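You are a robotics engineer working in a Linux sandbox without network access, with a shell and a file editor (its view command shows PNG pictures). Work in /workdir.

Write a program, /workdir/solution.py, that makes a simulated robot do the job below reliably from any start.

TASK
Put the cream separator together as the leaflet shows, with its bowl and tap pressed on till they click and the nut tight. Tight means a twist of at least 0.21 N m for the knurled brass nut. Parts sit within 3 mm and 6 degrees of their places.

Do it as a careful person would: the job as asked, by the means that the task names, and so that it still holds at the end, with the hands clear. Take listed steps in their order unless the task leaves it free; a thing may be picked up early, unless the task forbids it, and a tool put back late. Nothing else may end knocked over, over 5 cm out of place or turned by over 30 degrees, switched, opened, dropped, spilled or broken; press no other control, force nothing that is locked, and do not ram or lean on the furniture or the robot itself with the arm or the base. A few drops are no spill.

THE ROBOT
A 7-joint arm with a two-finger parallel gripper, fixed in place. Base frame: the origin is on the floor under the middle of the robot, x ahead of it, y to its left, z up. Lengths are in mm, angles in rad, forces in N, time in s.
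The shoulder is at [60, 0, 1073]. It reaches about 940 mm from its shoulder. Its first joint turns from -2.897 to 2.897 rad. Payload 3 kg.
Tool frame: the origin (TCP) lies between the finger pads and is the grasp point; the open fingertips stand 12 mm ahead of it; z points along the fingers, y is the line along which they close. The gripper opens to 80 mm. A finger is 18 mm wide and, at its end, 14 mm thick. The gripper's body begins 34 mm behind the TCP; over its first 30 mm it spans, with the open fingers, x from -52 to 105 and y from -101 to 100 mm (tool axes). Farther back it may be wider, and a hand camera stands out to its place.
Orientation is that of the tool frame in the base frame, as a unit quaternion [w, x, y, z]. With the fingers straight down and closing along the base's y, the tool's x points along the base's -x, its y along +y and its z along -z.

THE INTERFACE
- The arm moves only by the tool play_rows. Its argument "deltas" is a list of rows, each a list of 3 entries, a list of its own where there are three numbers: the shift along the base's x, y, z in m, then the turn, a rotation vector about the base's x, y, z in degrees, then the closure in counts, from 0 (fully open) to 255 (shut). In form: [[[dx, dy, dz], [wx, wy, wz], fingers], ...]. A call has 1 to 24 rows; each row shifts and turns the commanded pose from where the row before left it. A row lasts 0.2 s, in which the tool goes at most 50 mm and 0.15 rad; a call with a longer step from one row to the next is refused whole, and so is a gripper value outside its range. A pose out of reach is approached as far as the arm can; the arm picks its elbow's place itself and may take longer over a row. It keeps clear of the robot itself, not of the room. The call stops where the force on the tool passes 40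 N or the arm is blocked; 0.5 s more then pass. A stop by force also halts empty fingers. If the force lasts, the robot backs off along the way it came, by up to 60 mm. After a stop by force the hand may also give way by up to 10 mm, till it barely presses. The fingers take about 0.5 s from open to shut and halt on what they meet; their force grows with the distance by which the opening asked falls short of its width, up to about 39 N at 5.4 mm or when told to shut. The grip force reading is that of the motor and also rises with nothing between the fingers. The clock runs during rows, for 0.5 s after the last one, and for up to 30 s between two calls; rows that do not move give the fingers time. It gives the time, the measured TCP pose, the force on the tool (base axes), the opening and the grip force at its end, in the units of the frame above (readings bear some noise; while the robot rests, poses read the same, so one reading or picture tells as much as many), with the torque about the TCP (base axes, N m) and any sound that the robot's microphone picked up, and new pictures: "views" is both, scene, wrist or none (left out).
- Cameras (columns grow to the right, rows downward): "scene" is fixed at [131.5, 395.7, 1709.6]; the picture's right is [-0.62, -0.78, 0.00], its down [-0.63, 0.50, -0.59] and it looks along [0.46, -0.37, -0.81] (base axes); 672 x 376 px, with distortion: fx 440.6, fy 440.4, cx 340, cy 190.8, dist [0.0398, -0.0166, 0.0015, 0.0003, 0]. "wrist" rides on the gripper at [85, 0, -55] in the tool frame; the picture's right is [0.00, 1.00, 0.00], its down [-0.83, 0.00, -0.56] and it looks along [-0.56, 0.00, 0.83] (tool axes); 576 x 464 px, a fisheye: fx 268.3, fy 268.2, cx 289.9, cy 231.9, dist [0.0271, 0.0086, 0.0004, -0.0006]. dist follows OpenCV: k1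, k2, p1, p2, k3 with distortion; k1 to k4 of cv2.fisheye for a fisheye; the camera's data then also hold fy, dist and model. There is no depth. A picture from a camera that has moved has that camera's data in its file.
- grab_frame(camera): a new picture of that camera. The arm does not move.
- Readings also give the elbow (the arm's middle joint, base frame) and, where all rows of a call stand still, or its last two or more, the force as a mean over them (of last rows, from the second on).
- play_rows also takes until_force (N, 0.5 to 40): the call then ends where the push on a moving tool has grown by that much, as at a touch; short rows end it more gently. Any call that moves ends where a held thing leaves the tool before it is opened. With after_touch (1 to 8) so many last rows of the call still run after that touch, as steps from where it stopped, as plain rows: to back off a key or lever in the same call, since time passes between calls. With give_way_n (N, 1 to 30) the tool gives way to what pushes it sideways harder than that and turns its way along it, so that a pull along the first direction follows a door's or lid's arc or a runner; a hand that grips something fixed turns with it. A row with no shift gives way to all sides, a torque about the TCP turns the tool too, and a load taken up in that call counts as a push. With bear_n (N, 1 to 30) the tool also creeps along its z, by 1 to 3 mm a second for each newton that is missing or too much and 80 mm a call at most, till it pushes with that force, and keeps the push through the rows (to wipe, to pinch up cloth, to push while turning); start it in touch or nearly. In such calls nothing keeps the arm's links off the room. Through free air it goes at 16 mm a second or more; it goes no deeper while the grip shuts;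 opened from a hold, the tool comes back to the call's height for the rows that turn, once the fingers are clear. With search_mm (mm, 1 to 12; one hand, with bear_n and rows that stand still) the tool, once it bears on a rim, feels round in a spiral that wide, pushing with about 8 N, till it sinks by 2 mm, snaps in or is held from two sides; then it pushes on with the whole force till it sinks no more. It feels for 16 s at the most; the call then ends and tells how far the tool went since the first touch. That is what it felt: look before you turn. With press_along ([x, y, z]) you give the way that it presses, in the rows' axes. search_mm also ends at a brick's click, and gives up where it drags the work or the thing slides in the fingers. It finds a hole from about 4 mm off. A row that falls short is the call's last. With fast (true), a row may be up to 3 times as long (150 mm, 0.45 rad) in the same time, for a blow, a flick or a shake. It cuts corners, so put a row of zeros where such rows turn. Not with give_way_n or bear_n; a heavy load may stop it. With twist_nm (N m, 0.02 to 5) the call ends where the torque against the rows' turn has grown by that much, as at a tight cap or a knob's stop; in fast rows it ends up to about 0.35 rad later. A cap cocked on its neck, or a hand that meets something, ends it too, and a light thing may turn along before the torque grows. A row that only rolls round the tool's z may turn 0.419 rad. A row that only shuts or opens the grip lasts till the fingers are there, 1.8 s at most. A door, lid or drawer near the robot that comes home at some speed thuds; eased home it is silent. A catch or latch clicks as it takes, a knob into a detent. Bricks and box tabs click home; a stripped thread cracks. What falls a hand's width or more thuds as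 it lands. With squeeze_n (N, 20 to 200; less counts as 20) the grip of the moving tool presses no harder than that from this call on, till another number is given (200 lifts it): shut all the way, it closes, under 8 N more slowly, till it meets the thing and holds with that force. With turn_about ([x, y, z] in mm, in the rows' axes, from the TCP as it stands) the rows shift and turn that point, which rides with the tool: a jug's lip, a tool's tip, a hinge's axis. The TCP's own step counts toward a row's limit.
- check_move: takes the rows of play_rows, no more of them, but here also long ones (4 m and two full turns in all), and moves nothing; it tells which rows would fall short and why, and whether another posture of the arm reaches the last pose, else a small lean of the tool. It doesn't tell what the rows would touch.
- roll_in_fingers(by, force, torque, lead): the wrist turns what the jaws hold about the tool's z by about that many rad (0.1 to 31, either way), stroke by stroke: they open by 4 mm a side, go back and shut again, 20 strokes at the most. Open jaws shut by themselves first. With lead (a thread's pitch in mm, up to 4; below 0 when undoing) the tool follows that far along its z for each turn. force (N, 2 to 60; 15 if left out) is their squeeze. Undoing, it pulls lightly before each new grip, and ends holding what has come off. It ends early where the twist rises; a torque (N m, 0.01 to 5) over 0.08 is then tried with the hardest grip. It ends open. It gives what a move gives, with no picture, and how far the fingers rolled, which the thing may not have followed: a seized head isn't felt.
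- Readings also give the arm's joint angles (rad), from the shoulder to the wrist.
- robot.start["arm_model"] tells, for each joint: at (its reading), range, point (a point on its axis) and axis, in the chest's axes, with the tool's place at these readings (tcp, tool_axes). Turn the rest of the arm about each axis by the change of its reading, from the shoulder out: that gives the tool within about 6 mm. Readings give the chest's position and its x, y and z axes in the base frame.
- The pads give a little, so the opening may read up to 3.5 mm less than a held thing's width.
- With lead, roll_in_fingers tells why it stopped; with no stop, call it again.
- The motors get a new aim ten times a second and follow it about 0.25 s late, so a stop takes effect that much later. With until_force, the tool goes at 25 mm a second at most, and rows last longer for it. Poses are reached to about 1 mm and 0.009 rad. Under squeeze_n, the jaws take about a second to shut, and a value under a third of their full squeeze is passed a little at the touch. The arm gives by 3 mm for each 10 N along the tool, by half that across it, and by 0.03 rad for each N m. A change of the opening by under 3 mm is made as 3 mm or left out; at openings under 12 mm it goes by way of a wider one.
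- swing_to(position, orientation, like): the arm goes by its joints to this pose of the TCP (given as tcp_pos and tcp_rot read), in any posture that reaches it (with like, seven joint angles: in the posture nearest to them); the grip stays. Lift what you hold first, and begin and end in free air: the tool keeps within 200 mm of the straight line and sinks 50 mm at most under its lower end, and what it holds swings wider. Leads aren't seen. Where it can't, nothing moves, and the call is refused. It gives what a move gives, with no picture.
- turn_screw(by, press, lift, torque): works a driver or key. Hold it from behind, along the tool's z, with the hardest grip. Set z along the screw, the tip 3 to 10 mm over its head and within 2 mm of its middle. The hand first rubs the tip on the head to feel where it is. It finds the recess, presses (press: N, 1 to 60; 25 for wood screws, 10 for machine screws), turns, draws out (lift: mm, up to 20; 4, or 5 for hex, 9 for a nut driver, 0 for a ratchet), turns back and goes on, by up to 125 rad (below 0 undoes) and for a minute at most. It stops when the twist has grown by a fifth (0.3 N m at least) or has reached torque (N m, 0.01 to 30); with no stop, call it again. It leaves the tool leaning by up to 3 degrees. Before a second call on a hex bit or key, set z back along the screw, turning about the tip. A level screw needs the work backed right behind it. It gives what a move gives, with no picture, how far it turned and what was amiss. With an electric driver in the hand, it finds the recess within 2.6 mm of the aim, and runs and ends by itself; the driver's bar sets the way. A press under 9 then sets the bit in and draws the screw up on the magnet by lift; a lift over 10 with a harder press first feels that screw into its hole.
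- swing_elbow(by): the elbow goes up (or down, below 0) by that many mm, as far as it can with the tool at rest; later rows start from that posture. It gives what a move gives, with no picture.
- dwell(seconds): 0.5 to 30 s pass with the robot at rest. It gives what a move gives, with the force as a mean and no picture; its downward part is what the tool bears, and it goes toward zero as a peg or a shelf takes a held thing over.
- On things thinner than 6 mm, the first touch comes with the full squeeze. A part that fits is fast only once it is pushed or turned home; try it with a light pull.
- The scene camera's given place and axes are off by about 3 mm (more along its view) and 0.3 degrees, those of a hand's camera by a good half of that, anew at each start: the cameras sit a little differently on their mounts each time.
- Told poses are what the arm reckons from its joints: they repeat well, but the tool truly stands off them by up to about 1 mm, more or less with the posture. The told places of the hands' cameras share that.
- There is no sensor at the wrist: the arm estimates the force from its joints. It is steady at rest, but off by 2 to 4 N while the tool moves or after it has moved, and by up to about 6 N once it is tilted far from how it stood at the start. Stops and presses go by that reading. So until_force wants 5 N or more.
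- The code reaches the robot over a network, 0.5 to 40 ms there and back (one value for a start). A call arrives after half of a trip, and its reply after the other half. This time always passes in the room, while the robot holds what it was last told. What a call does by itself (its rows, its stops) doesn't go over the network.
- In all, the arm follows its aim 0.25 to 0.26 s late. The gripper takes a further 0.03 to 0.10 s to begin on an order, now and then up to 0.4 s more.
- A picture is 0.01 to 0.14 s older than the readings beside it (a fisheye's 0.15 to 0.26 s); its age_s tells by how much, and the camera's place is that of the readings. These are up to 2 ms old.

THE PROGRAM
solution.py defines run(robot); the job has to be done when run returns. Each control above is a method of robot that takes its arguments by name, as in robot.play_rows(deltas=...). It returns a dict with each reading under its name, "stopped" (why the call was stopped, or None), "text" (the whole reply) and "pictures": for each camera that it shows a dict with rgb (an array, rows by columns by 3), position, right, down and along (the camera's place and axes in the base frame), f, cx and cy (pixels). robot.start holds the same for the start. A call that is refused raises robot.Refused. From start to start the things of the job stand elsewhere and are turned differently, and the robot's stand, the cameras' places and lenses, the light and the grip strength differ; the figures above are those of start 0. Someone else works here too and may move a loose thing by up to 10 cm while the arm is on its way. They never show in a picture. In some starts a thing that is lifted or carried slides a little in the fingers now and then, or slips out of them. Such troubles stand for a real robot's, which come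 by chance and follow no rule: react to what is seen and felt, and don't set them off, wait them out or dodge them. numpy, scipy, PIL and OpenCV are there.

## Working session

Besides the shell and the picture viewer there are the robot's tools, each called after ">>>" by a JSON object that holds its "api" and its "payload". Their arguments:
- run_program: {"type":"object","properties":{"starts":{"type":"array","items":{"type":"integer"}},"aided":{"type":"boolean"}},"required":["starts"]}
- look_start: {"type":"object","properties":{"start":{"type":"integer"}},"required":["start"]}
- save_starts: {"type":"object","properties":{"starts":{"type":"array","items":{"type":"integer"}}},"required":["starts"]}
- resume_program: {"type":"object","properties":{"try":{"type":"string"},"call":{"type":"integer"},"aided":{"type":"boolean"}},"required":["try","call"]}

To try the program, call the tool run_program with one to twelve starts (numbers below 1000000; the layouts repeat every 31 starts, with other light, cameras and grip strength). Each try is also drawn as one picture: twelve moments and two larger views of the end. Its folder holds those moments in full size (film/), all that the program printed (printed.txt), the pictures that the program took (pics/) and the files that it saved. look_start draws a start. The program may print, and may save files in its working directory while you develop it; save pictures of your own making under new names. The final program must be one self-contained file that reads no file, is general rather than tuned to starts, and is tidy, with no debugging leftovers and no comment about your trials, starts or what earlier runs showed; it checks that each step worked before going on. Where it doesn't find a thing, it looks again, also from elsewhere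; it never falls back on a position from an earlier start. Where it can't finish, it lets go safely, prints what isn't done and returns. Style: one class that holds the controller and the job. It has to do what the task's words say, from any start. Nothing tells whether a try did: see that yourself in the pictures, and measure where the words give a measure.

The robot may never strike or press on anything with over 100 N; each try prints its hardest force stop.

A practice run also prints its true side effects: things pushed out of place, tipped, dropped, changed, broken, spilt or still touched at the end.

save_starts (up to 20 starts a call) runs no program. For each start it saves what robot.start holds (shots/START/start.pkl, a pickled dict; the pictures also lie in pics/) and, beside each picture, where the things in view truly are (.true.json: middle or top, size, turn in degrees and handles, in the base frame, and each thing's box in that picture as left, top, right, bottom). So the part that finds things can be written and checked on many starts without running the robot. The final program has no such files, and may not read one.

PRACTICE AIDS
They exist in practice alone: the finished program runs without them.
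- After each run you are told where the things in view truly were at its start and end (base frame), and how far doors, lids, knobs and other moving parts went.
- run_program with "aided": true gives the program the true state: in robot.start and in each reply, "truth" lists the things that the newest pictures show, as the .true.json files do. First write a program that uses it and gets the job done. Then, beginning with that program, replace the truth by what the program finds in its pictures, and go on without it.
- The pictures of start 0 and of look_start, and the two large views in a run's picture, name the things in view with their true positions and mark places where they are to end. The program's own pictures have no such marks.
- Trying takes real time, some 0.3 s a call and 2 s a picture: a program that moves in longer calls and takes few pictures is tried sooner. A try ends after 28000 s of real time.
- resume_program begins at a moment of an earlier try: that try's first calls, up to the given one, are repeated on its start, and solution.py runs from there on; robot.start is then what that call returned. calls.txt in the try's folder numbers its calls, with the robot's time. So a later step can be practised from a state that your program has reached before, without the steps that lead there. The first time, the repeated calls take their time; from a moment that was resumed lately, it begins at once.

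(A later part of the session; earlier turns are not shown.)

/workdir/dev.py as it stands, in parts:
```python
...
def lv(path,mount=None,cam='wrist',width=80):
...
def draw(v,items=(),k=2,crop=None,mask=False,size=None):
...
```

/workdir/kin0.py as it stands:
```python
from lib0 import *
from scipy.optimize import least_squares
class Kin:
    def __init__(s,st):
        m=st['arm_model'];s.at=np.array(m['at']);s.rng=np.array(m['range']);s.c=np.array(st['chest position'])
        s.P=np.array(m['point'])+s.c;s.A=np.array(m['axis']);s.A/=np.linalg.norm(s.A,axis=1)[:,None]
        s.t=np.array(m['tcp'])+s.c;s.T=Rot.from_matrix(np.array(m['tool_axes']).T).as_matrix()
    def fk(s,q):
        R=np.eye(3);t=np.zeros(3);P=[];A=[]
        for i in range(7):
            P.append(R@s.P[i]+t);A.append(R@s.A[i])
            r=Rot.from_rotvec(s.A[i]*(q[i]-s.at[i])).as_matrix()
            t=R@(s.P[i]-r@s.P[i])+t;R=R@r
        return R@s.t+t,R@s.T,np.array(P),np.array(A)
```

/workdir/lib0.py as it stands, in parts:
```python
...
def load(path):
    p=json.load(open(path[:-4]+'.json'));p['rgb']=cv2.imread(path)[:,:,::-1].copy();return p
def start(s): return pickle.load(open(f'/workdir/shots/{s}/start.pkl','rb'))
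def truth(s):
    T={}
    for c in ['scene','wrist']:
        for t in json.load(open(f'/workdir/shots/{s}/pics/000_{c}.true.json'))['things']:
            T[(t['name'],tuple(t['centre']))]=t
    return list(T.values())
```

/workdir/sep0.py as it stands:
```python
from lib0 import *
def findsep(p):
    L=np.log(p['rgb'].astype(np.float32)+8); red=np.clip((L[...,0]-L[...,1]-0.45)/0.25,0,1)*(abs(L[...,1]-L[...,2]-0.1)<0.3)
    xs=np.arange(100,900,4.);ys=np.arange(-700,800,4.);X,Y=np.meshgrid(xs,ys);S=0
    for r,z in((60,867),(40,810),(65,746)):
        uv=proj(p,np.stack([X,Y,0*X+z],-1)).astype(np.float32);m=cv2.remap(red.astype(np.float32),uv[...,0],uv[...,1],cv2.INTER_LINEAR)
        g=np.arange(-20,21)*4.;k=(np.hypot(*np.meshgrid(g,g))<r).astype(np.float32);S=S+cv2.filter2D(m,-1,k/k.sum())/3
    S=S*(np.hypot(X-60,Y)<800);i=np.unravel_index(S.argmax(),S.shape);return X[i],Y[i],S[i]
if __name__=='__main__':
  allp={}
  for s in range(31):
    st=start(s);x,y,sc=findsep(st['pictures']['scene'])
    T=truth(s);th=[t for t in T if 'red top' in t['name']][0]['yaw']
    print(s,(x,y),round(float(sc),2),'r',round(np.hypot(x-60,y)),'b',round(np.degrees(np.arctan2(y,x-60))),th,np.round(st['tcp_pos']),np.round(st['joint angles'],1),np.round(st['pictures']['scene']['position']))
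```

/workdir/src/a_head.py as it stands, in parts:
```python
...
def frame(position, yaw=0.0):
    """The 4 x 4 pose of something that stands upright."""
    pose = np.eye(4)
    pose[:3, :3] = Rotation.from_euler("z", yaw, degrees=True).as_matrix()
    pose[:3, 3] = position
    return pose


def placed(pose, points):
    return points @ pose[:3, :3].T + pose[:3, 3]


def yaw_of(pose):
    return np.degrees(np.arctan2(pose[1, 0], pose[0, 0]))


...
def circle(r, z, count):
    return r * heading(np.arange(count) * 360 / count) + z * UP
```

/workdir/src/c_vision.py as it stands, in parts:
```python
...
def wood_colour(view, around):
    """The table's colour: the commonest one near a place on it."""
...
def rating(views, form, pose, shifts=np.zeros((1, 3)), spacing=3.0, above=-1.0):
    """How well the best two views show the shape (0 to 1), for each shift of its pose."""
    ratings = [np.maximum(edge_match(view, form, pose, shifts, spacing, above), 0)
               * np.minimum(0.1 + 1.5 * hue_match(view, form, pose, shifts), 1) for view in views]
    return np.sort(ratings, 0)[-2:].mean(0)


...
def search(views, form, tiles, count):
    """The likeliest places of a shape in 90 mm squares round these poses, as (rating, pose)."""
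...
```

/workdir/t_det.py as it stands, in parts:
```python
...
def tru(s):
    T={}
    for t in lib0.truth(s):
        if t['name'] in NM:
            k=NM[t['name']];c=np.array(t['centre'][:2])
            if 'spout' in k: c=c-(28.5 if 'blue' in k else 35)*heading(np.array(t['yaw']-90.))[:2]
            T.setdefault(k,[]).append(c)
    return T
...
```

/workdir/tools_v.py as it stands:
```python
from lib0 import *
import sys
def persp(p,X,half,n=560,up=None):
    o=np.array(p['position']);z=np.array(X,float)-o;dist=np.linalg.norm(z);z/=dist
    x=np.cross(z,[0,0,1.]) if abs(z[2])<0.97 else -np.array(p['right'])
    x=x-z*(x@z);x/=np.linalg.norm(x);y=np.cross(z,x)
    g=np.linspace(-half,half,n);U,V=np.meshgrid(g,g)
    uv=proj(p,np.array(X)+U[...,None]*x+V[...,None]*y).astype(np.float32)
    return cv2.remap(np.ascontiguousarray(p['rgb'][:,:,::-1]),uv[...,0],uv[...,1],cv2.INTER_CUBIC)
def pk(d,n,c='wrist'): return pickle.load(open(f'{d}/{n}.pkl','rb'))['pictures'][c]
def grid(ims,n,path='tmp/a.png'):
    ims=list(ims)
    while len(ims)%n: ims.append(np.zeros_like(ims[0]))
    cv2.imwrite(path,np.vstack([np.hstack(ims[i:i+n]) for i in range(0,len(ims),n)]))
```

```bash
cd /workdir; cat explore_base.py; cat lib0.py; cat ikt.py | head -60; cat solution.py | head -120; python3 - <<'E'
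import pickle
st=pickle.load(open('shots/0/start.pkl','rb'))
for k,v in st.items():
    if k not in('pictures',): print(k,repr(v)[:900])
print({k:(type(v),getattr(v,'shape',v)) for k,v in st['pictures']['wrist'].items()})
E
```

```text
import numpy as np, pickle
from scipy.spatial.transform import Rotation as Rot
def quat2R(q): return Rot.from_quat([q[1],q[2],q[3],q[0]])
def down(yaw=0.0,pitch=0.0):
    return Rot.from_euler('z',yaw,degrees=True)*Rot.from_euler('y',-pitch,degrees=True)*Rot.from_matrix(np.diag([-1.,1,-1]))
class Arm:
    def __init__(s,robot):
        s.r=robot; s.last=robot.start; s.g=0
        s.p=np.array(s.last['tcp_pos'],float); s.R=quat2R(s.last['tcp_rot'])
    def note(s,res,tag=''):
        s.last=res
        t=[l for l in res['text'].split('\n') if not l.startswith(('chest','elbow','joints allow'))]
        open('log.txt','a').write(tag+' | '+'; '.join(t)[:900]+'\n'); return res
    def sync(s):
        s.p=np.array(s.last['tcp_pos'],float); s.R=quat2R(s.last['tcp_rot'])
    def go(s,p,R=None,step=45,views='none',g=None,tag='go',**kw):
        p=np.array(p,float); R=s.R if R is None else R
        if g is not None: s.g=g
        d=p-s.p; w=(R*s.R.inv()).as_rotvec()
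        n=int(max(1,np.ceil(np.linalg.norm(d)/step),np.ceil(np.linalg.norm(w)/0.14)))
        rows=[[list(d/n/1000),list(np.degrees(w)/n),s.g]]*n
        while rows:
            part,rows=rows[:24],rows[24:]
            a=dict(kw)
            if not rows and views!='none': a['views']=views
            res=s.r.play_rows(deltas=part,**a)
            s.note(res,f'{tag} {p.round(1)}')
            if res['stopped'] or 'out of reach' in res['text']: s.sync(); return res
        s.p=p; s.R=R
        return res
    def cam(s,c,R,**kw):
        return s.go(np.array(c)-R.apply([85,0,-55]),R,**kw)
    def shot(s,name,cam='wrist'):
        res=s.r.grab_frame(camera=cam)
        pickle.dump(res,open(name+'.pkl','wb')); return res
    def yaw(s):
        x=s.R.apply([-1,0,0]); return np.degrees(np.arctan2(x[1],x[0]))
    def turn(s,p,y0,y1):
        n=int(np.ceil(abs(y1-y0)/150)) or 1; p0=s.p.copy()
        for i in range(1,n+1): s.go(p0+(np.array(p)-p0)*i/n,down(y0+(y1-y0)*i/n))
    def fine(s,p,R=None,n=2):
        R=s.R if R is None else R; p=np.array(p,float)
        s.go(p,R); s.go(p,R)
        for _ in range(n):
            e=p-np.array(s.last['tcp_pos'])
            if np.linalg.norm(e)<0.5: break
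            s.go(s.p+e,tag='fix')
    def dz(s,d,**kw): return s.go(s.p+[0,0,d],**kw)
    def grip(s,mm,**kw): return s.go(s.p,g=int(round(255*(1-mm/80))),tag='grip',**kw)
import numpy as np, cv2, json, pickle
from scipy.spatial.transform import Rotation as Rot
def rays(p,uv):
    uv=np.asarray(uv,float).reshape(-1,1,2)
    K=np.array([[p['f'],0,p['cx']],[0,p['fy'],p['cy']],[0,0,1]])
    D=np.array(p['dist'],float)
    if p['model']=='fisheye':
        x=(uv[:,0,0]-p['cx'])/p['f'];y=(uv[:,0,1]-p['cy'])/p['fy']
        rd=np.hypot(x,y)+1e-12;th=rd.copy()
        for _ in range(10):
            t2=th*th; th=rd/(1+t2*(D[0]+t2*(D[1]+t2*(D[2]+t2*D[3]))))
        c=np.stack([np.sin(th)*x/rd,np.sin(th)*y/rd,np.cos(th)],1)
    else:
        n=cv2.undistortPoints(uv,K,D)[:,0]; c=np.c_[n,np.ones(len(n))]; c/=np.linalg.norm(c,axis=1)[:,None]
    return c@np.array([p['right'],p['down'],p['along']])
def onz(p,uv,z):
    r=rays(p,uv);o=np.array(p['position']);return o+r*((z-o[2])/r[:,2])[:,None]
def proj(p,X):
    X=np.asarray(X,float);c=(X-np.array(p['position']))@np.array([p['right'],p['down'],p['along']]).T
    D=p['dist']
    if p['model']=='fisheye':
        r=np.hypot(c[...,0],c[...,1])+1e-12;th=np.arctan2(r,c[...,2]);t2=th*th
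        s=th*(1+t2*(D[0]+t2*(D[1]+t2*(D[2]+t2*D[3]))))/r
        x,y=c[...,0]*s,c[...,1]*s
    else:
        a,b=c[...,0]/c[...,2],c[...,1]/c[...,2];r2=a*a+b*b;k=1+r2*(D[0]+r2*(D[1]+r2*D[4]))
        x=a*k+2*D[2]*a*b+D[3]*(r2+2*a*a);y=b*k+D[2]*(r2+2*b*b)+2*D[3]*a*b
    return np.stack([p['cx']+p['f']*x,p['cy']+p['fy']*y],-1)
def load(path):
    p=json.load(open(path[:-4]+'.json'));p['rgb']=cv2.imread(path)[:,:,::-1].copy();return p
def start(s): return pickle.load(open(f'/workdir/shots/{s}/start.pkl','rb'))
def truth(s):
    T={}
    for c in ['scene','wrist']:
        for t in json.load(open(f'/workdir/shots/{s}/pics/000_{c}.true.json'))['things']:
            T[(t['name'],tuple(t['centre']))]=t
    return list(T.values())
from kin0 import *
import re
np.set_printoptions(suppress=True,precision=2,linewidth=170)
k=Kin(start(8));rows=[]
for l in open('runs/009_start8/log.txt'):
    q=np.array(eval(re.search(r'joint angles: (\[[^\]]*\])',l)[1]));rows.append(q)
    if 'leant' in l and 'blocked' in l: print('contact',q,k.fk(q)[2][4:],k.fk(q)[3][4:6])
def track(q,p1,R1,Wt,n=30):
    p0,R0,_,_=k.fk(q);w=Rot.from_matrix(R1@R0.T).as_rotvec()
    for i in range(1,n+1):
      for _ in range(2):
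        p,R,P,A=k.fk(q);J=np.vstack([np.cross(A,p-P).T/1000,A.T])*Wt
        e=np.r_[(p0+(p1-p0)*i/n-p)/1000,Rot.from_matrix(Rot.from_rotvec(w*i/n).as_matrix()@R0@R.T).as_rotvec()]
        q=q+Wt*(J.T@np.linalg.solve(J@J.T+1e-5*np.eye(6),e))
    return q
for a,b in zip(rows,rows[1:]):
    if abs(a-b).max()>0.5: print(b,track(a,*k.fk(b)[:2],np.ones(7))-b)
import numpy as np, pickle
from scipy.spatial.transform import Rotation as Rot
def quat2R(q): return Rot.from_quat([q[1],q[2],q[3],q[0]])
def down(yaw=0.0,pitch=0.0):
    return Rot.from_euler('z',yaw,degrees=True)*Rot.from_euler('y',-pitch,degrees=True)*Rot.from_matrix(np.diag([-1.,1,-1]))
class Arm:
    def __init__(s,robot):
        s.r=robot; s.last=robot.start; s.g=0
        s.p=np.array(s.last['tcp_pos'],float); s.R=quat2R(s.last['tcp_rot'])
    def note(s,res,tag=''):
        s.last=res
        t=[l for l in res['text'].split('\n') if not l.startswith(('chest','elbow','joints allow'))]
        open('log.txt','a').write(tag+' | '+'; '.join(t)[:900]+'\n'); return res
    def sync(s):
        s.p=np.array(s.last['tcp_pos'],float); s.R=quat2R(s.last['tcp_rot'])
    def go(s,p,R=None,step=45,views='none',g=None,tag='go',**kw):
        p=np.array(p,float); R=s.R if R is None else R
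        if g is not None: s.g=g
        d=p-s.p; w=(R*s.R.inv()).as_rotvec()
        n=int(max(1,np.ceil(np.linalg.norm(d)/step),np.ceil(np.linalg.norm(w)/0.14)))
        rows=[[list(d/n/1000),list(np.degrees(w)/n),s.g]]*n
        while rows:
            part,rows=rows[:24],rows[24:]
            a=dict(kw)
            if not rows and views!='none': a['views']=views
            res=s.r.play_rows(deltas=part,**a)
            s.note(res,f'{tag} {p.round(1)}')
            if res['stopped'] or 'out of reach' in res['text']: s.sync(); return res
        s.p=p; s.R=R
        return res
    def cam(s,c,R,**kw):
        return s.go(np.array(c)-R.apply([85,0,-55]),R,**kw)
    def shot(s,name,cam='wrist'):
        res=s.r.grab_frame(camera=cam)
        pickle.dump(res,open(name+'.pkl','wb')); return res
    def yaw(s):
        x=s.R.apply([-1,0,0]); return np.degrees(np.arctan2(x[1],x[0]))
    def turn(s,p,y0,y1):
        n=int(np.ceil(abs(y1-y0)/150)) or 1; p0=s.p.copy()
        for i in range(1,n+1): s.go(p0+(np.array(p)-p0)*i/n,down(y0+(y1-y0)*i/n))
    def fine(s,p,R=None,n=2):
        R=s.R if R is None else R; p=np.array(p,float)
        s.go(p,R); s.go(p,R)
        for _ in range(n):
            e=p-np.array(s.last['tcp_pos'])
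            if np.linalg.norm(e)<0.5: break
            s.go(s.p+e,tag='fix')
    def dz(s,d,**kw): return s.go(s.p+[0,0,d],**kw)
    def grip(s,mm,**kw): return s.go(s.p,g=int(round(255*(1-mm/80))),tag='grip',**kw)
S=np.array([481.7,410.1])
def run(robot):
    a=Arm(robot)
    if robot.start['time_s']>100:
        a.go([*S,930],a.R,g=120); a.fine([*S,927],n=1)
        for i in range(3):
            r=robot.roll_in_fingers(by=20,force=20,torque=0.3,lead=1.5); a.note(r,'roll'); a.sync()
            if 'twist' in r['text']: break
        a.shot('nut_e')
        a.grip(0,squeeze_n=200); 
        for i in range(3):
            r=robot.play_rows(deltas=[[[0,0,0],[0,0,-3],255]]*10,twist_nm=0.35); a.note(r,'twist'); a.sync()
            r=robot.dwell(seconds=0.5); a.note(r,'dwell')
        a.grip(60); a.dz(60); a.go(a.p); a.shot('nut_f')
        return
    def Y(yaw): return np.array([-np.sin(np.radians(yaw)),np.cos(np.radians(yaw)),0])
    def RR(yaw): return Rot.from_rotvec(np.cross([0,0,-1],Y(yaw))*np.radians(5))*down(yaw)
    c=np.array([751.5,167.7,0]);p=c-94.3*Y(-76);S3=np.array([*S,0])
    a.g=int(255*(1-30/80)); a.go(p+[0,0,1000],RR(-76)); a.fine(p+[0,0,860],n=1); a.go(a.p); a.shot('tank_pre')
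    a.dz(-48,until_force=8,tag='down'); a.go(a.p); a.grip(0,squeeze_n=200); a.go(a.p); a.shot('tank_g0'); a.dz(30,step=10); a.go(a.p); a.shot('tank_g');a.shot('tank_gs','scene')
    a.go(p+[0,0,1070]); q=S3-94.3*Y(-45); a.go(q+[0,0,1070],RR(-45)); a.fine(q+[0,0,1040],n=1); a.shot('tank_h'); a.shot('tank_hs','scene')
    a.dz(-35,step=3,until_force=6,tag='touch'); a.go(a.p); a.shot('tank_t'); a.grip(30); a.dz(60); a.go(a.p); a.shot('tank_r'); a.shot('tank_rs','scene')
    a.go([300,500,1150],down(45),g=100); a.go([210.4,731.3,960]); a.fine([210.4,731.3,838],n=1); a.grip(0); a.dz(60); a.go(a.p); a.shot('tap_g')
    a.go([260,600,1170]); a.go([*S,1170]); a.fine([*S,1085],n=1); a.shot('tap_h')
    a.dz(-50,step=3,until_force=6,tag='touch'); a.shot('tap_t')
    for i in range(8):
        r=a.dz(-2,step=1,tag='press')
        if 'snap' in r['text']: break
    a.go(a.last['tcp_pos']); a.grip(50); a.dz(60); a.go(a.p); a.shot('end')
stopped None
text 'time_s: 0.0\ntcp_pos: [392.0, -286.1, 1084.1]\ntcp_rot: [0.0, 0.001, 1.0, 0.0]\ncontact_force: [0.0, 0.0, 0.0]\nft_torque: [0.0, 0.0, 0.0]\ngripper_width: 80.0\ngrip_force: 0.1\njoint angles: [0.14, -0.485, -0.771, 2.386, -0.365, 1.143, -0.414]\nelbow: [-25.9, -70.0, 1379.9]\nchest position: [-0.1, 0.1, 1073.1]\nchest axes: [[1.0, 0.0, 0.0], [0.0, 1.0, 0.0], [0.0, 0.0, 1.0]]'
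time_s 0.0
tcp_pos [392.0, -286.1, 1084.1]
tcp_rot [0.0, 0.001, 1.0, 0.0]
contact_force [0.0, 0.0, 0.0]
ft_torque [0.0, 0.0, 0.0]
gripper_width 80.0
grip_force 0.1
joint angles [0.14, -0.485, -0.771, 2.386, -0.365, 1.143, -0.414]
elbow [-25.9, -70.0, 1379.9]
chest position [-0.1, 0.1, 1073.1]
chest axes [[1.0, 0.0, 0.0], [0.0, 1.0, 0.0], [0.0, 0.0, 1.0]]
arm_model {'at': [0.13928, -0.48503, -0.77161, 2.38517, -0.36495, 1.14337, -0.41347], 'range': [[-2.86234, 2.86234], [-1.72788, 1.72788], [-2.86234, 2.86234], [0.10472, 3.03687], [-2.86234, 2.86234], [-0.57596, 3.12414], [-3.64774, 2.07694]], 'point': [[60.0, 0.0, 0.0], [60.0, 0.0, 0.0], [-85.9, -20.5, 279.6], [-26.1, -70.2, 307.1], [311.2, -250.7, 218.2], [311.2, -250.7, 218.2], [391.8, -286.1, 111.3]], 'axis': [[0.0, 0.0, 1.0], [-0.1389, 0.9903, 0.0], [-0.4617, -0.0648, 0.8847], [0.5113, 0.7955, 0.3251], [0.8332, -0.3664, -0.4141], [0.4026, 0.9154, 0.0003], [0.0005, 0.0001, -1.0]], 'slides': [False, False, False, False, False, False, False], 'tcp': [391.9, -286.1, 11.3], 'tool_axes': [[-1.0, 0.001, -0.0005], [0.001, 1.0, 0.0001], [0.0005, 0.0001, -1.0]]}
{'position': (<class 'numpy.ndarray'>, (3,)), 'right': (<class 'numpy.ndarray'>, (3,)), 'down': (<class 'numpy.ndarray'>, (3,)), 'along': (<class 'numpy.ndarray'>, (3,)), 'f': (<class 'float'>, 268.3), 'cx': (<class 'float'>, 289.9), 'cy': (<class 'float'>, 231.9), 'fy': (<class 'float'>, 268.2), 'dist': (<class 'numpy.ndarray'>, (4,)), 'model': (<class 'str'>, 'fisheye'), 'age_s': (<class 'float'>, 0.209), 'rgb': (<class 'numpy.ndarray'>, (464, 576, 3))}
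```

View /workdir/start0/pics/000_scene.png

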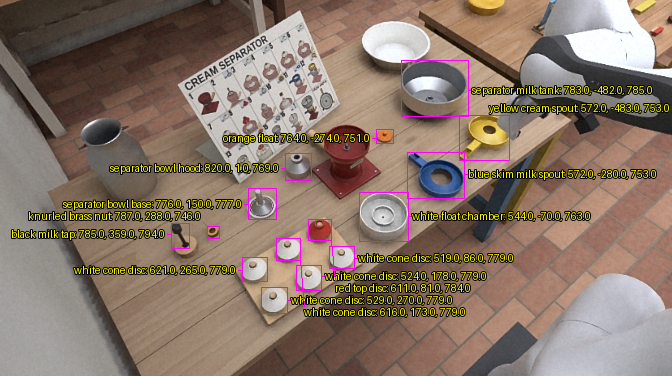

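```bash
cd /workdir; cat lay.py; python3 - <<'E'
import lib0,json
for t in lib0.truth(0): print(json.dumps(t)[:330])
E
ls tmp | head -80; ls runs; cat runs/009_start8/log.txt | head -3
```

```text
from tools_v import *
ims=[]
for s in range(31):
    im=cv2.imread(f'shots/{s}/pics/000_scene.png'); im=cv2.resize(im,(448,250),interpolation=cv2.INTER_AREA)
    cv2.putText(im,str(s),(5,20),0,0.7,(0,255,255),2); ims.append(im)
grid(ims[:16],4,'tmp/a.png'); grid(ims[16:],4,'tmp/b.png')
{"name": "white cone disc", "centre": [529.0, 270.0, 779.0], "size": [58.0, 55.0, 21.0], "yaw": -93.0, "tilt": 0, "foot_top_z": [769.0, 790.0], "box": [532, 209, 551, 233]}
{"name": "white cone disc", "centre": [524.0, 178.0, 779.0], "size": [58.0, 55.0, 21.0], "yaw": -93.0, "tilt": 0, "foot_top_z": [769.0, 790.0], "box": [506, 205, 528, 231]}
{"name": "white cone disc", "centre": [519.0, 86.0, 779.0], "size": [58.0, 55.0, 21.0], "yaw": -93.0, "tilt": 0, "foot_top_z": [769.0, 790.0], "box": [473, 201, 499, 229]}
{"name": "white cone disc", "centre": [621.0, 265.0, 779.0], "size": [58.0, 55.0, 21.0], "yaw": -93.0, "tilt": 0, "foot_top_z": [769.0, 790.0], "box": [515, 244, 533, 265]}
{"name": "white cone disc", "centre": [616.0, 173.0, 779.0], "size": [58.0, 55.0, 21.0], "yaw": -93.0, "tilt": 0, "foot_top_z": [769.0, 790.0], "box": [488, 243, 510, 265]}
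{"name": "red top disc", "centre": [611.0, 81.0, 784.0], "size": [58.0, 55.0, 30.0], "yaw": -93.0, "tilt": 0, "foot_top_z": [769.0, 799.0], "box": [456, 242, 481, 268]}
{"name": "separator bowl hood", "centre": [820.0, 1.0, 769.0], "size": [70.0, 70.0, 58.0], "yaw": -107.0, "tilt": 0, "foot_top_z": [740.0, 798.0]}
{"name": "blue skim milk spout", "centre": [572.0, -280.0, 753.0], "size": [120.0, 177.0, 26.0], "yaw": 91.0, "tilt": 0, "foot_top_z": [740.0, 766.0], "box": [257, 185, 329, 271]}
{"name": "yellow cream spout", "centre": [572.0, -483.0, 753.0], "size": [120.0, 190.0, 26.0], "yaw": -172.0, "tilt": 0, "foot_top_z": [740.0, 766.0], "box": [134, 205, 233, 266]}
{"name": "white float chamber", "centre": [544.0, -70.0, 763.0], "size": [120.0, 117.0, 46.0], "yaw": -177.0, "tilt": 0, "foot_top_z": [740.0, 786.0], "box": [377, 188, 447, 260]}
{"name": "orange float", "centre": [764.0, -274.0, 751.0], "size": [48.0, 47.0, 22.0], "yaw": -140.0, "tilt": 0, "foot_top_z": [740.0, 762.0], "box": [285, 295, 306, 311]}
{"name": "separator milk tank", "centre": [783.0, -482.0, 785.0], "size": [196.0, 191.0, 91.0], "yaw": -73.0, "tilt": 0, "foot_top_z": [740.0, 831.0], "box": [163, 286, 245, 362]}
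{"name": "separator bowl base", "centre": [776.0, 150.0, 777.0], "size": [74.0, 74.0, 74.0], "yaw": 27.0, "tilt": 0, "foot_top_z": [740.0, 814.0], "box": [445, 284, 477, 323]}
{"name": "knurled brass nut", "centre": [787.0, 288.0, 746.0], "size": [28.0, 28.0, 12.0], "yaw": -103.0, "tilt": 0, "foot_top_z": [740.0, 752.0], "box": [491, 290, 503, 301]}
{"name": "black milk tap", "centre": [785.0, 359.0, 794.0], "size": [22.0, 21.0, 108.0], "yaw": -115.0, "tilt": 0, "foot_top_z": [740.0, 848.0], "box": [511, 291, 538, 326]}
a.png
b.png
cal.pkl
cal19.npy
cal8.npy
m8.npy
m_scene_0.png
m_scene_16.png
m_scene_24.png
m_scene_8.png
m_wrist_0.png
m_wrist_16.png
m_wrist_24.png
m_wrist_8.png
002_start1
004_start19
005_start8
006_start8
007_start8
008_start8
009_start8
010_start0
010_start1
010_start10
010_start11
010_start12
010_start2
010_start3
010_start4
010_start5
010_start6
010_start7
010_start9
011_start8
012_start8
go [ 450.  300. 1000.] | time_s: 2.5; tcp_pos: [450.1, 299.8, 999.7]; tcp_rot: [-0.001, 0.0, 1.0, 0.0]; contact_force: [-0.8, -1.2, 1.3]; ft_torque: [0.01, -0.03, -0.01]; gripper_width: 79.9; grip_force: 0.0; joint angles: [0.895, -0.075, -0.239, 2.353, -0.023, 0.862, 0.672]
go [573.3 204.8 940. ] | time_s: 4.0; tcp_pos: [573.1, 204.7, 940.1]; tcp_rot: [-0.001, -0.243, 0.97, -0.001]; contact_force: [0.2, -0.4, 1.8]; ft_torque: [-0.01, -0.07, -0.18]; gripper_width: 14.2; grip_force: 0.1; joint angles: [0.709, 0.199, -0.333, 2.19, 0.091, 0.768, -0.175]
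go [573.3 204.8 786. ] | time_s: 5.3; tcp_pos: [572.9, 204.8, 786.3]; tcp_rot: [-0.002, -0.242, 0.97, -0.001]; contact_force: [1.3, -1.0, 2.0]; ft_torque: [0.04, 0.06, -0.11]; gripper_width: 14.2; grip_force: 0.1; joint angles: [0.658, 0.538, -0.251, 2.18, 0.288, 0.457, -0.307]
```

```bash
cd /workdir; cat > t_lay.py <<'E'
from t_det import *
from sep0 import findsep
import matplotlib; matplotlib.use('Agg'); import matplotlib.pyplot as plt
fig,ax=plt.subplots(4,4,figsize=(16,12));ax=ax.ravel()
for i,s in enumerate(range(0,31,2)):
    x,y,_=findsep(lib0.start(s)['pictures']['scene']);a=ax[i]
    T=tru(s)
    for k,cs in T.items():
        for c in cs: a.add_patch(plt.Circle(c,SHAPES[k].radius,fill=False,color={'plain':'gray','brass':'gold'}.get(SHAPES[k].hue,SHAPES[k].hue)))
    a.add_patch(plt.Circle((x,y),60,color='r'));a.add_patch(plt.Circle((60,0),800,fill=False,ls=':'));a.add_patch(plt.Circle((60,0),280,fill=False,ls=':'))
    a.set_xlim(-200,1100);a.set_ylim(-700,1000);a.set_aspect(1);a.set_title(str(s));a.set_xticks([]);a.set_yticks([])
plt.tight_layout();plt.savefig('tmp/a.png',dpi=75)
E
python3 t_lay.py 2>&1 | tail -3; grep -h "" runs/012_start8/log.txt | cut -c1-260 | head -30; ls runs/010_start0 runs/011_start8 runs/009_start8| tr '\n' ' '
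```

```text
    import matplotlib; matplotlib.use('Agg'); import matplotlib.pyplot as plt
    ^^^^^^^^^^^^^^^^^
ModuleNotFoundError: No module named 'matplotlib'
go [481.7 410.1 930. ] | time_s: 203.5; tcp_pos: [481.3, 410.1, 929.8]; tcp_rot: [0.0, -0.383, 0.924, -0.001]; contact_force: [0.5, -0.4, 2.3]; ft_torque: [-0.07, 0.0, -0.01]; gripper_width: 41.9; grip_force: 0.0; joint angles: [1.225, 0.33, -0.469, 2.061, 0.2
go [481.7 410.1 927. ] | time_s: 204.3; tcp_pos: [481.6, 410.1, 927.1]; tcp_rot: [0.0, -0.383, 0.924, -0.001]; contact_force: [-0.5, 0.1, 2.2]; ft_torque: [0.01, -0.09, 0.11]; gripper_width: 41.9; grip_force: 0.1; joint angles: [1.223, 0.335, -0.468, 2.061, 0.
go [481.7 410.1 927. ] | time_s: 205.0; tcp_pos: [481.5, 410.1, 927.0]; tcp_rot: [0.0, -0.383, 0.924, -0.001]; contact_force: [-0.6, -0.1, 2.0]; mean force: [-0.62, -0.02, 2.12]; ft_torque: [0.04, -0.1, 0.12]; gripper_width: 41.9; grip_force: 0.0; joint angles
roll | time_s: 264.9; tcp_pos: [481.5, 410.1, 924.6]; tcp_rot: [0.0, 0.684, 0.73, -0.002]; contact_force: [0.0, 0.5, 2.0]; mean force: [-0.67, -0.13, 1.78]; ft_torque: [-0.05, -0.03, 0.07]; gripper_width: 25.1; grip_force: 0.0; joint angles: [1.377, 0.375, -0.
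roll | time_s: 333.7; tcp_pos: [481.0, 409.9, 923.1]; tcp_rot: [-0.008, 0.686, 0.727, -0.003]; contact_force: [-0.9, 1.5, 1.7]; mean force: [-0.74, 0.82, 1.65]; ft_torque: [-0.01, -0.11, -0.1]; gripper_width: 25.1; grip_force: 0.0; joint angles: [1.356, 0.375,
roll | time_s: 393.6; tcp_pos: [481.0, 408.8, 923.7]; tcp_rot: [-0.013, 0.857, 0.515, -0.001]; contact_force: [0.3, 0.0, 1.9]; mean force: [0.34, -0.02, 1.94]; ft_torque: [-0.09, 0.01, 0.05]; gripper_width: 25.1; grip_force: 0.2; joint angles: [1.979, 1.244, -
grip [481.  408.8 923.7] | time_s: 394.6; tcp_pos: [481.0, 408.8, 923.7]; tcp_rot: [-0.013, 0.857, 0.515, -0.001]; contact_force: [0.3, -0.1, 1.9]; mean force: [0.33, -0.04, 1.97]; ft_torque: [-0.09, 0.03, 0.04]; gripper_width: 14.9; grip_force: 37.6; joint an
twist | time_s: 395.5; tcp_pos: [481.0, 408.6, 924.0]; tcp_rot: [-0.013, 0.861, 0.508, -0.001]; contact_force: [-0.6, 0.1, 1.4]; ft_torque: [-0.04, 0.01, -0.05]; gripper_width: 14.9; grip_force: 37.9; joint angles: [1.967, 1.534, -1.677, 1.963, 1.518, 1.67, 2.
dwell | time_s: 396.5; tcp_pos: [481.0, 408.6, 924.0]; tcp_rot: [-0.013, 0.861, 0.508, -0.001]; contact_force: [-0.3, 0.2, 1.3]; mean force: [-0.31, 0.26, 1.48]; ft_torque: [-0.04, 0.01, -0.06]; gripper_width: 14.9; grip_force: 38.3; joint angles: [1.967, 1.53
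twist | time_s: 397.2; tcp_pos: [481.0, 408.6, 924.0]; tcp_rot: [-0.013, 0.861, 0.508, -0.001]; contact_force: [-0.2, 0.3, 1.4]; ft_torque: [-0.04, 0.02, -0.07]; gripper_width: 14.9; grip_force: 37.4; joint angles: [1.967, 1.534, -1.677, 1.963, 1.518, 1.67, 2.
dwell | time_s: 398.2; tcp_pos: [481.0, 408.6, 924.0]; tcp_rot: [-0.013, 0.861, 0.508, -0.001]; contact_force: [-0.4, 0.3, 1.4]; mean force: [-0.21, 0.23, 1.45]; ft_torque: [-0.05, 0.01, -0.06]; gripper_width: 14.9; grip_force: 38.3; joint angles: [1.967, 1.53
twist | time_s: 398.9; tcp_pos: [481.0, 408.6, 924.0]; tcp_rot: [-0.013, 0.861, 0.508, -0.001]; contact_force: [-0.3, 0.3, 1.4]; ft_torque: [-0.05, 0.0, -0.06]; gripper_width: 14.9; grip_force: 38.0; joint angles: [1.967, 1.534, -1.677, 1.963, 1.518, 1.67, 2.0
dwell | time_s: 400.0; tcp_pos: [481.0, 408.6, 924.0]; tcp_rot: [-0.013, 0.861, 0.508, -0.001]; contact_force: [-0.2, 0.2, 1.5]; mean force: [-0.23, 0.21, 1.46]; ft_torque: [-0.05, 0.03, -0.06]; gripper_width: 14.9; grip_force: 38.1; joint angles: [1.967, 1.53
grip [481.  408.6 924. ] | time_s: 400.9; tcp_pos: [481.0, 408.6, 924.0]; tcp_rot: [-0.014, 0.86, 0.511, -0.001]; contact_force: [-0.3, 0.0, 0.6]; mean force: [-0.29, 0.1, 0.76]; ft_torque: [-0.07, -0.01, -0.09]; gripper_width: 59.7; grip_force: 0.0; joint ang
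go [481.  408.6 984. ] | time_s: 401.8; tcp_pos: [480.3, 408.9, 983.5]; tcp_rot: [-0.013, 0.86, 0.511, -0.001]; contact_force: [0.4, 0.3, 1.2]; ft_torque: [-0.12, 0.0, 0.03]; gripper_width: 59.7; grip_force: 0.1; joint angles: [1.93, 1.571, -1.826, 1.925, 1.50
go [481.  408.6 984. ] | time_s: 402.5; tcp_pos: [480.5, 408.8, 983.4]; tcp_rot: [-0.014, 0.86, 0.511, -0.001]; contact_force: [0.1, 0.4, 1.5]; mean force: [0.15, 0.52, 1.5]; ft_torque: [-0.2, -0.04, 0.1]; gripper_width: 59.7; grip_force: 0.1; joint angles: [1
runs/009_start8: blue_g.pkl blue_h.pkl blue_hs.pkl blue_r.pkl blue_t.pkl calls.txt cham_g.pkl cham_h.pkl cham_hs.pkl cham_r.pkl cham_t.pkl end.pkl film film.png float_g.pkl float_h.pkl float_hs.pkl float_r.pkl float_t.pkl log.txt pics printed.txt solution.py tank_g.pkl tank_h.pkl tank_hs.pkl tank_r.pkl tank_t.pkl tap_g.pkl tap_h.pkl tap_t.pkl yellow_g.pkl yellow_h.pkl yellow_hs.pkl yellow_r.pkl yellow_t.pkl  runs/010_start0: cal_0.pkl cal_1.pkl cal_2.pkl cal_3.pkl cal_4.pkl calls.txt film film.png leaf_0.pkl log.txt pics printed.txt solution.py sur_0.pkl sur_1.pkl sur_2.pkl  runs/011_start8: calls.txt end.pkl film film.png log.txt pics printed.txt solution.py tank_g.pkl tank_g0.pkl tank_gs.pkl tank_h.pkl tank_hs.pkl tank_pre.pkl tank_r.pkl tank_rs.pkl tank_t.pkl tap_g.pkl tap_h.pkl tap_t.pkl 
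```

```bash
cd /workdir; cat > t_lay.py <<'E'
from t_det import *
from sep0 import findsep
ims=[]
for s in range(0,31,2):
    x,y,_=findsep(lib0.start(s)['pictures']['scene']);im=np.full((300,380,3),255,np.uint8);k=.23
    f=lambda c:(int(220-k*c[1]),int(260-k*c[0]))
    for n,cs in tru(s).items():
        for c in cs: cv2.circle(im,f(c),int(k*SHAPES[n].radius),{'plain':(90,90,90),'brass':(0,150,200),'red':(0,0,255),'blue':(255,0,0),'yellow':(0,200,200),'orange':(0,120,255),'black':(0,0,0)}[SHAPES[n].hue],1,cv2.LINE_AA);cv2.putText(im,n[:3],f(c),0,.3,(0,0,0))
    cv2.circle(im,f((x,y)),int(60*k),(0,0,200),-1)
    for r in (280,800): cv2.circle(im,f((60,0)),int(r*k),(200,200,200),1)
    cv2.putText(im,str(s),(5,20),0,.6,(0,0,0));ims.append(im)
grid(ims,4,'tmp/a.png')
E
python3 t_lay.py 2>&1 | tail -3; cat runs/012_start8/log.txt | sed -n 4,6p | cut -c200-900;  cat runs/012_start8/log.txt | sed -n 8,9p | cut -c200-900
```

```text
idth: 25.1; grip_force: 0.0; joint angles: [1.377, 0.375, -0.63, 2.054, 0.304, 0.806, 2.073]; fingers rolled: 17.977; strokes: 7
er_width: 25.1; grip_force: 0.0; joint angles: [1.356, 0.375, -0.611, 2.054, 0.316, 0.81, 2.068]; fingers rolled: 18.85; strokes: 7
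_width: 25.1; grip_force: 0.2; joint angles: [1.979, 1.244, -1.529, 1.972, 1.306, 1.421, 2.093]; fingers rolled: 12.654; strokes: 7
; joint angles: [1.967, 1.534, -1.677, 1.963, 1.518, 1.67, 2.075]; out of reach, approached as far as the arm can: row 2 (row 2: joint 7 at its end (1 is at the shoulder); short by 0.0 mm and 0.052 rad)
per_width: 14.9; grip_force: 38.3; joint angles: [1.967, 1.534, -1.677, 1.963, 1.518, 1.67, 2.075]
```

View /workdir/tmp/a.png

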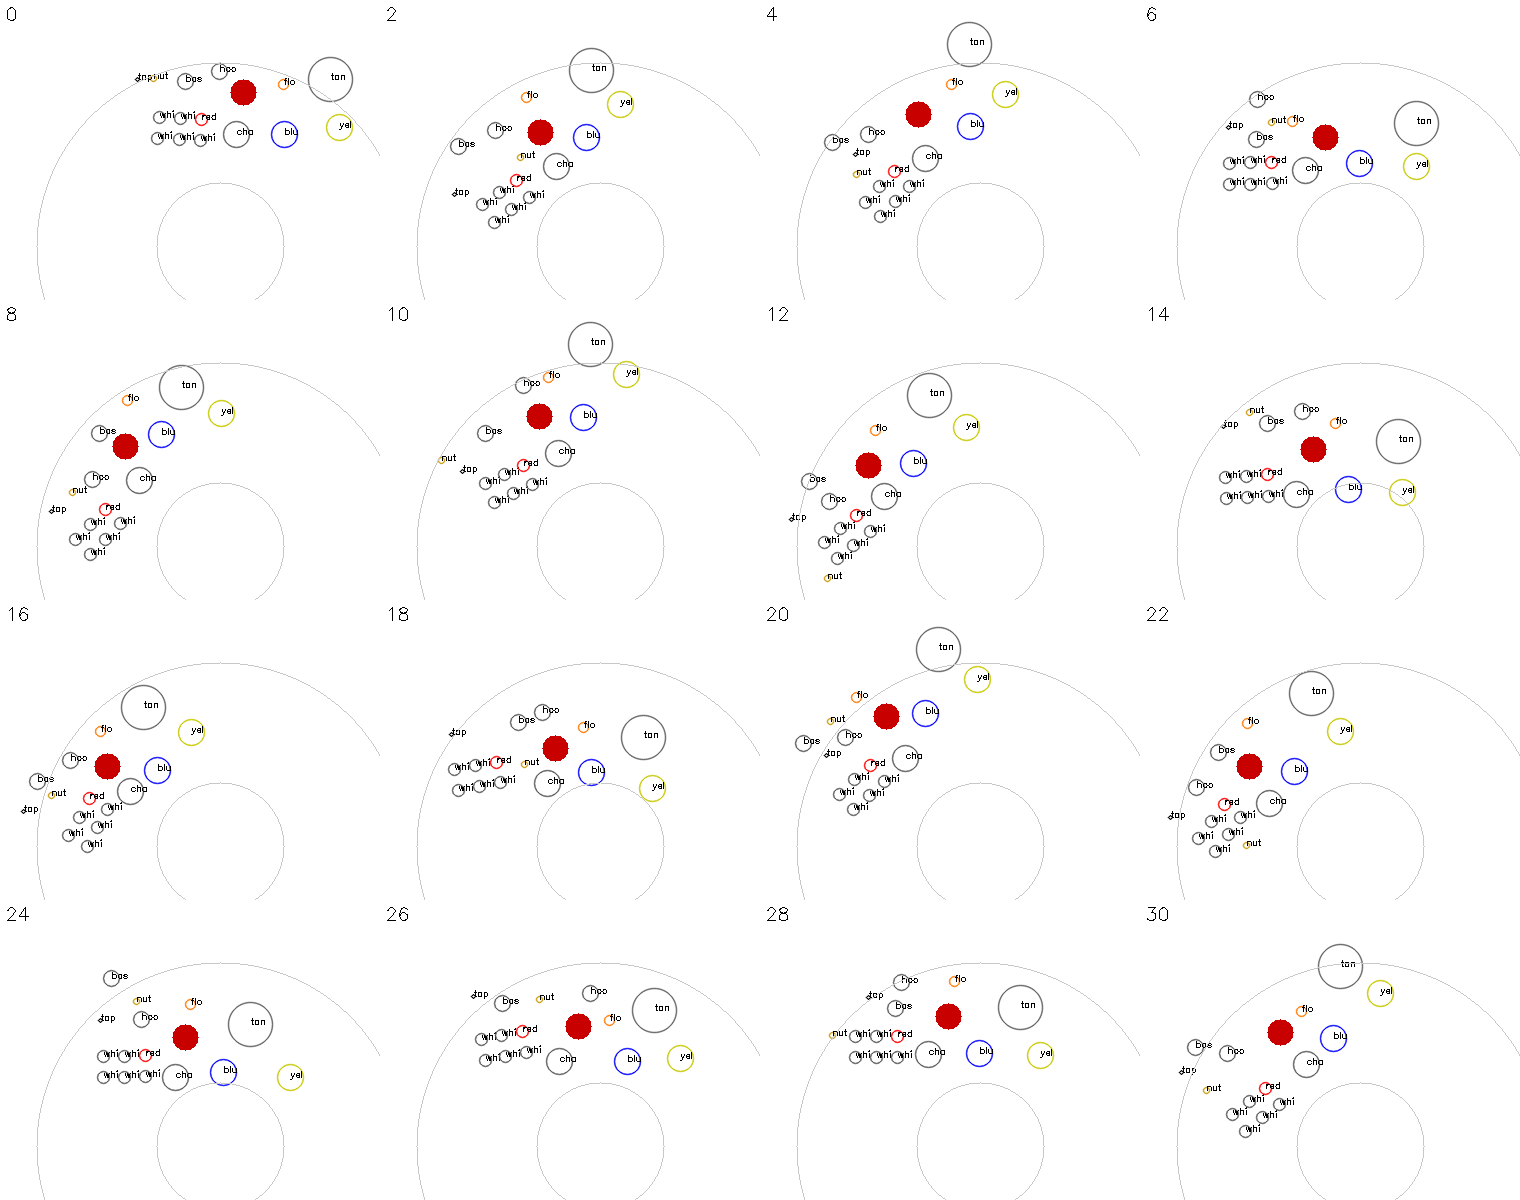

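```bash
cd /workdir; ls runs/006_start8 runs/007_start8 | tr '\n' ' '; echo; grep -n "disc" runs/00[567]_start8/solution.py | cut -c1-330; for r in 006 007; do cut -c1-215 runs/${r}_start8/log.txt | sed -E 's/tcp_rot[^;]*; //; s/ft_torque[^;]*; //; s/mean force[^;]*; //' | grep -n -E " 7[78][0-9]\.[0-9 ]*\] \|" | head -8; done; grep -h swing runs/010_start[025]/log.txt | cut -c1-400; grep -n -B3 -A6 "swing_to" runs/010_start0/solution.py | cut -c1-250
```

```text
runs/006_start8: blue_0.pkl blue_1.pkl blue_2.pkl blue_3.pkl blue_4.pkl blue_5.pkl calls.txt far_0.pkl far_1.pkl far_2.pkl far_3.pkl far_4.pkl far_5.pkl film film.png float_0.pkl float_1.pkl float_2.pkl float_3.pkl float_4.pkl float_5.pkl log.txt low_0.pkl low_1.pkl low_2.pkl low_3.pkl pics printed.txt red_0.pkl red_1.pkl red_2.pkl red_3.pkl red_4.pkl red_5.pkl solution.py tank_0.pkl tank_1.pkl tank_2.pkl tank_3.pkl tank_4.pkl tank_5.pkl yellow_0.pkl yellow_1.pkl yellow_2.pkl yellow_3.pkl yellow_4.pkl yellow_5.pkl  runs/007_start8: base_done.pkl base_g.pkl base_h.pkl base_p.pkl base_pre.pkl base_t.pkl calls.txt d0_g.pkl d0_h.pkl d0_pre.pkl d0_r.pkl d0_t.pkl d1_g.pkl d1_h.pkl d1_pre.pkl d1_r.pkl d1_t.pkl film film.png log.txt pics printed.txt solution.py 
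runs/005_start8/solution.py:48:    views('disc',156,434,797,[60,130],((0,22),(-70,22),(50,30)))
21:go [694. 403. 785.] | time_s: 26.2; tcp_pos: [694.5, 402.3, 784.3]; contact_force: [0.3, -0.9, 0.0]; gripper_width: 79.9; grip_force: 0.1; joint ang
22:go [694. 403. 785.] | time_s: 26.9; tcp_pos: [694.5, 402.3, 784.4]; contact_force: [0.3, -1.1, 0.3]; gripper_width:
29:go [694. 403. 785.] | time_s: 35.8; tcp_pos: [694.5, 402.2, 784.8]; contact_force: [0.0, -0.4, 1.4]; gripper_width: 79.9; grip_force: 0.2; join
30:go [694. 403. 785.] | time_s: 36.5; tcp_pos: [694.4, 402.2, 784.7]; contact_force: [0.1, -0.4, 1.4]; gripper_wi
88:go [470.  60. 775.] | time_s: 98.1; tcp_pos: [470.9, 60.1, 775.7]; contact_force: [-0.2, -0.8, 1.2]; gripper_width: 79.9; grip_force: 0.1; joint 
89:go [470.  60. 775.] | time_s: 98.8; tcp_pos: [470.9, 60.0, 775.6]; contact_force: [0.1, -0.6, 1.4]; gripper_width:
92:go [400. 120. 775.] | time_s: 102.6; tcp_pos: [401.1, 120.2, 775.5]; contact_force: [-0.4, -0.2, 0.8]; gripper_width: 79.9; grip_force: 0.0;
93:go [400. 120. 775.] | time_s: 103.3; tcp_pos: [401.1, 120.1, 775.4]; contact_force: [-0.2, -0.7, 0.6]; gripp
29:go [157.5 433.4 776. ] | time_s: 39.1; tcp_pos: [157.5, 433.4, 768.6]; contact_force: [-0.3, -0.7, 1.9]; gripper_width: 79.5; grip_force: 0.
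30:grip [157.5 433.4 776. ] | time_s: 40.8; tcp_pos: [157.4, 433.3, 768.5]; contact_force: [-0.3, -0.3, 0.9]; gripp
31:go [157.5 433.4 776. ] | time_s: 41.6; tcp_pos: [157.4, 433.3, 768.5]; contact_force: [-0.3, -0.2, 0.9]; gripper
48:go [ 93.  498.5 776. ] | time_s: 60.9; tcp_pos: [92.8, 498.8, 775.9]; contact_force: [-1.0, -0.3, 1.2]; gripper_width: 79.9; grip_force: 0.0; joi
49:grip [ 93.  498.5 776. ] | time_s: 62.6; tcp_pos: [92.2, 498.3, 775.7]; contact_force: [-0.1, -0.7, 1.1]; gripp
50:go [ 93.  498.5 776. ] | time_s: 63.3; tcp_pos: [92.2, 498.3, 775.7]; contact_force: [0.0, -0.7, 1.2]; gripper_w
swing [-0.15 -0.07  0.    2.13 -0.    1.08 -0.  ] | time_s: 2.3; tcp_pos: [579.9, -77.3, 1079.9]; tcp_rot: [0.001, 0.076, 0.997, -0.002]; contact_force: [0.4, -1.0, -2.4]; ft_torque: [0.17, -0.02, 0.16]; gripper_width: 80.0; grip_force: 0.0; joint angles: [-0.129, -0.072, -0.017, 2.131, -0.005, 1.08, 0.007]
swing [ 0.48 -0.43  0.    2.49  0.    1.08  0.  ] | time_s: 2.5; tcp_pos: [422.9, 189.9, 1079.8]; tcp_rot: [-0.001, -0.24, 0.971, -0.001]; contact_force: [3.1, 2.8, 0.1]; ft_torque: [-0.2, 0.47, -0.02]; gripper_width: 80.0; grip_force: 0.0; joint angles: [0.469, -0.428, 0.014, 2.487, 0.003, 1.082, -0.005]
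swing [ 0.78 -0.34  0.    2.41 -0.    1.07  0.  ] | time_s: 2.6; tcp_pos: [369.2, 306.2, 1080.3]; tcp_rot: [0.001, -0.381, 0.925, 0.0]; contact_force: [-0.5, 0.7, 1.0]; ft_torque: [-0.11, -0.03, 0.05]; gripper_width: 80.0; grip_force: 0.0; joint angles: [0.756, -0.347, 0.023, 2.417, 0.009, 1.07, -0.009]
111-    x,y,_=findsep(robot.start['pictures']['scene']);b=np.degrees(np.arctan2(y,x-60));u=np.array([np.cos(np.radians(b)),np.sin(np.radians(b)),0]);S=np.array([x,y,0.])
112-    p=S-150*u+[0,0,1080];p=p+u*max(0,380-np.hypot(p[0]-60,p[1]))
113-    q=ik(K,p,down(b),[np.radians(b),0,0,2.2,0,1.,0]);r=down(b).as_quat()
114:    res=robot.swing_to(position=[float(v) for v in p],orientation=[float(r[i]) for i in (3,0,1,2)],like=[float(v) for v in q]);a.note(res,'swing %s'%q.round(2));a.sync()
115-    def shot(n):
116-        a.go(a.p);a.shot(n)
117-    shot('sur_0')
118-    for i,d in ((1,32),(2,-38)):
119-        bb=np.radians(b+d);a.go([60+480*np.cos(bb),480*np.sin(bb),1060],down(b+d));shot('sur_%d'%i)
120-    a.go(S+[0,0,1050],down(b));shot('cal_0')
```

```bash
cd /workdir; df -h . | tail -1; ls runs/011_start8/pics | head -5; cat runs/011_start8/pics/$(ls runs/011_start8/pics | grep json | head -1) | cut -c1-700; head -5 runs/011_start8/calls.txt | cut -c1-200; grep -h -i "stopped\|heard" runs/00[789]_start8/log.txt | sed -E 's/.*joint angles: \[[^]]*\]//' | cut -c1-260 | sort | uniq -c | sort -rn | head -12; python3 -c "import scipy,numpy;print(scipy.__version__,numpy.__version__)"
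cat > t_leaf.py <<'E'
from dev import *
C=pickle.load(open('tmp/cal.pkl','rb'));ims=[]
for s,(P,m) in C.items():
    V=[lv('runs/010_start%d/%s.pkl'%(s,n),m) for n in ('sur_0','sur_1','sur_2')];w=wood_colour(V[0],P[:3,3])
    for v in V: v.wood=w
    t=time.time();F=SHAPES['leaflet'];sh=np.array([P[:3,:3]@(f,l,0) for f in range(-70,71,5) for l in range(-150,151,6)]);R=[]
    for a in range(-16,17,2):
        p=P@frame((200,0,0),a);r=rating(V,F,p,sh,6);R.append((r.max(),frame(sh[r.argmax()])@p))
    r,p=max(R,key=lambda e:e[0]);r2,p,_=fit(V,F,p,(4,4,0,0,0,1.5));L=np.linalg.inv(P)@p
    G=SHAPES['can'];Q=search(V,G,[frame(placed(P,np.array((f,l,0.)))) for f in range(135,450,90) for l in range(-585,600,90)],2)
    Q=[fit(V,G,q,(4,4,0,0,0,0))[:2] for _,q in Q]
    print(s,round(r,2),round(r2,2),L[:2,3].round(),round(yaw_of(L),1),[(round(a,2),(np.linalg.inv(P)@q)[:2,3].round()) for a,q in Q],round(time.time()-t,1))
    if s in(0,3,7,12): ims.append(draw(V[1],[(F,p),(G,Q[0][1])],k=1.2))
grid(ims,2,'tmp/a.png')
E
python3 t_leaf.py
```

```text
/dev/vda        252G  2.0G   80G   3% /
083_wrist.json
083_wrist.png
090_wrist.json
090_wrist.png
096_wrist.json
{"position": [421.9, 350.0, 1055.6], "right": [-0.7064, 0.7078, -0.0055], "down": [0.5836, 0.5869, 0.5612], "along": [0.4004, 0.3932, -0.8277], "f": 268.3, "cx": 289.9, "cy": 231.9, "fy": 268.2, "dist": [0.0271, 0.0086, 0.0004, -0.0006], "model": "fisheye", "age_s": 0.222}
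1 2.5 s play_rows
2 4.0 s play_rows
3 5.3 s play_rows
4 6.1 s play_rows
5 6.8 s play_rows
      5 ; stopped in row 5: the force on the tool changed by as much as was asked; the commanded pose now lies on the row's line, as far along as the tool got
      2 ; stopped in row 8: the force on the tool changed by as much as was asked; the commanded pose now lies on the row's line, as far along as the tool got
      2 ; stopped in row 11: the force on the tool changed by as much as was asked; the commanded pose now lies on the row's line, as far along as the tool got
      1 ; the forearm leant on something, up to 38 N; hardest press of base, trunk or arm so far: 37 N; stops so far: 1; stopped in row 5: the arm was blocked (forearm on something outside); the commanded pose is now the measured one
      1 ; stopped in row 7: the force on the tool changed by as much as was asked; the commanded pose now lies on the row's line, as far along as the tool got
      1 ; stopped in row 13: the force on the tool changed by as much as was asked; the commanded pose now lies on the row's line, as far along as the tool got
      1 ; heard: snap
1.16.1 2.3.5
0 0.59 0.64 [190.  47.] 10.7 [(np.float64(0.29), array([309., 468.])), (np.float64(0.26), array([329., 480.]))] 1.4
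1 0.45 0.48 [223. -44.] -4.8 [(np.float64(0.44), array([329., 481.])), (np.float64(0.38), array([310., 471.]))] 1.3
2 0.49 0.56 [233. -27.] 1.2 [(np.float64(0.47), array([330., 480.])), (np.float64(0.37), array([309., 468.]))] 1.3
3 0.46 0.5 [227. -32.] 1.8 [(np.float64(0.5), array([328., 479.])), (np.float64(0.33), array([302., 463.]))] 2.1
4 0.7 0.75 [212.  52.] 0.8 [(np.float64(0.5), array([328., 481.])), (np.float64(0.38), array([308., 470.]))] 2.1
5 0.4 0.44 [211. 138.] -4.6 [(np.float64(0.41), array([330., 480.])), (np.float64(0.23), array([ 423., -134.]))] 1.8
6 0.51 0.6 [189. -22.] -7.8 [(np.float64(0.22), array([270.,  92.])), (np.float64(0.19), array([217., -37.]))] 2.2
7 0.35 0.41 [207. -96.] 5.3 [(np.float64(0.23), array([256.,  32.])), (np.float64(0.2), array([265., -32.]))] 1.8
9 0.44 0.5 [231.  20.] -2.0 [(np.float64(0.25), array([298., 143.])), (np.float64(0.21), array([ 288., -118.]))] 1.4
10 0.29 0.31 [216. -61.] -2.9 [(np.float64(0.16), array([ 278., -132.])), (np.float64(0.14), array([ 218., -192.]))] 0.9
11 0.47 0.49 [201.  -0.] -1.7 [(np.float64(0.28), array([328., 480.])), (np.float64(0.25), array([ 262., -147.]))] 1.2
12 0.49 0.55 [225.  -6.] 0.2 [(np.float64(0.25), array([289., 135.])), (np.float64(0.19), array([ 272., -142.]))] 1.2
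```

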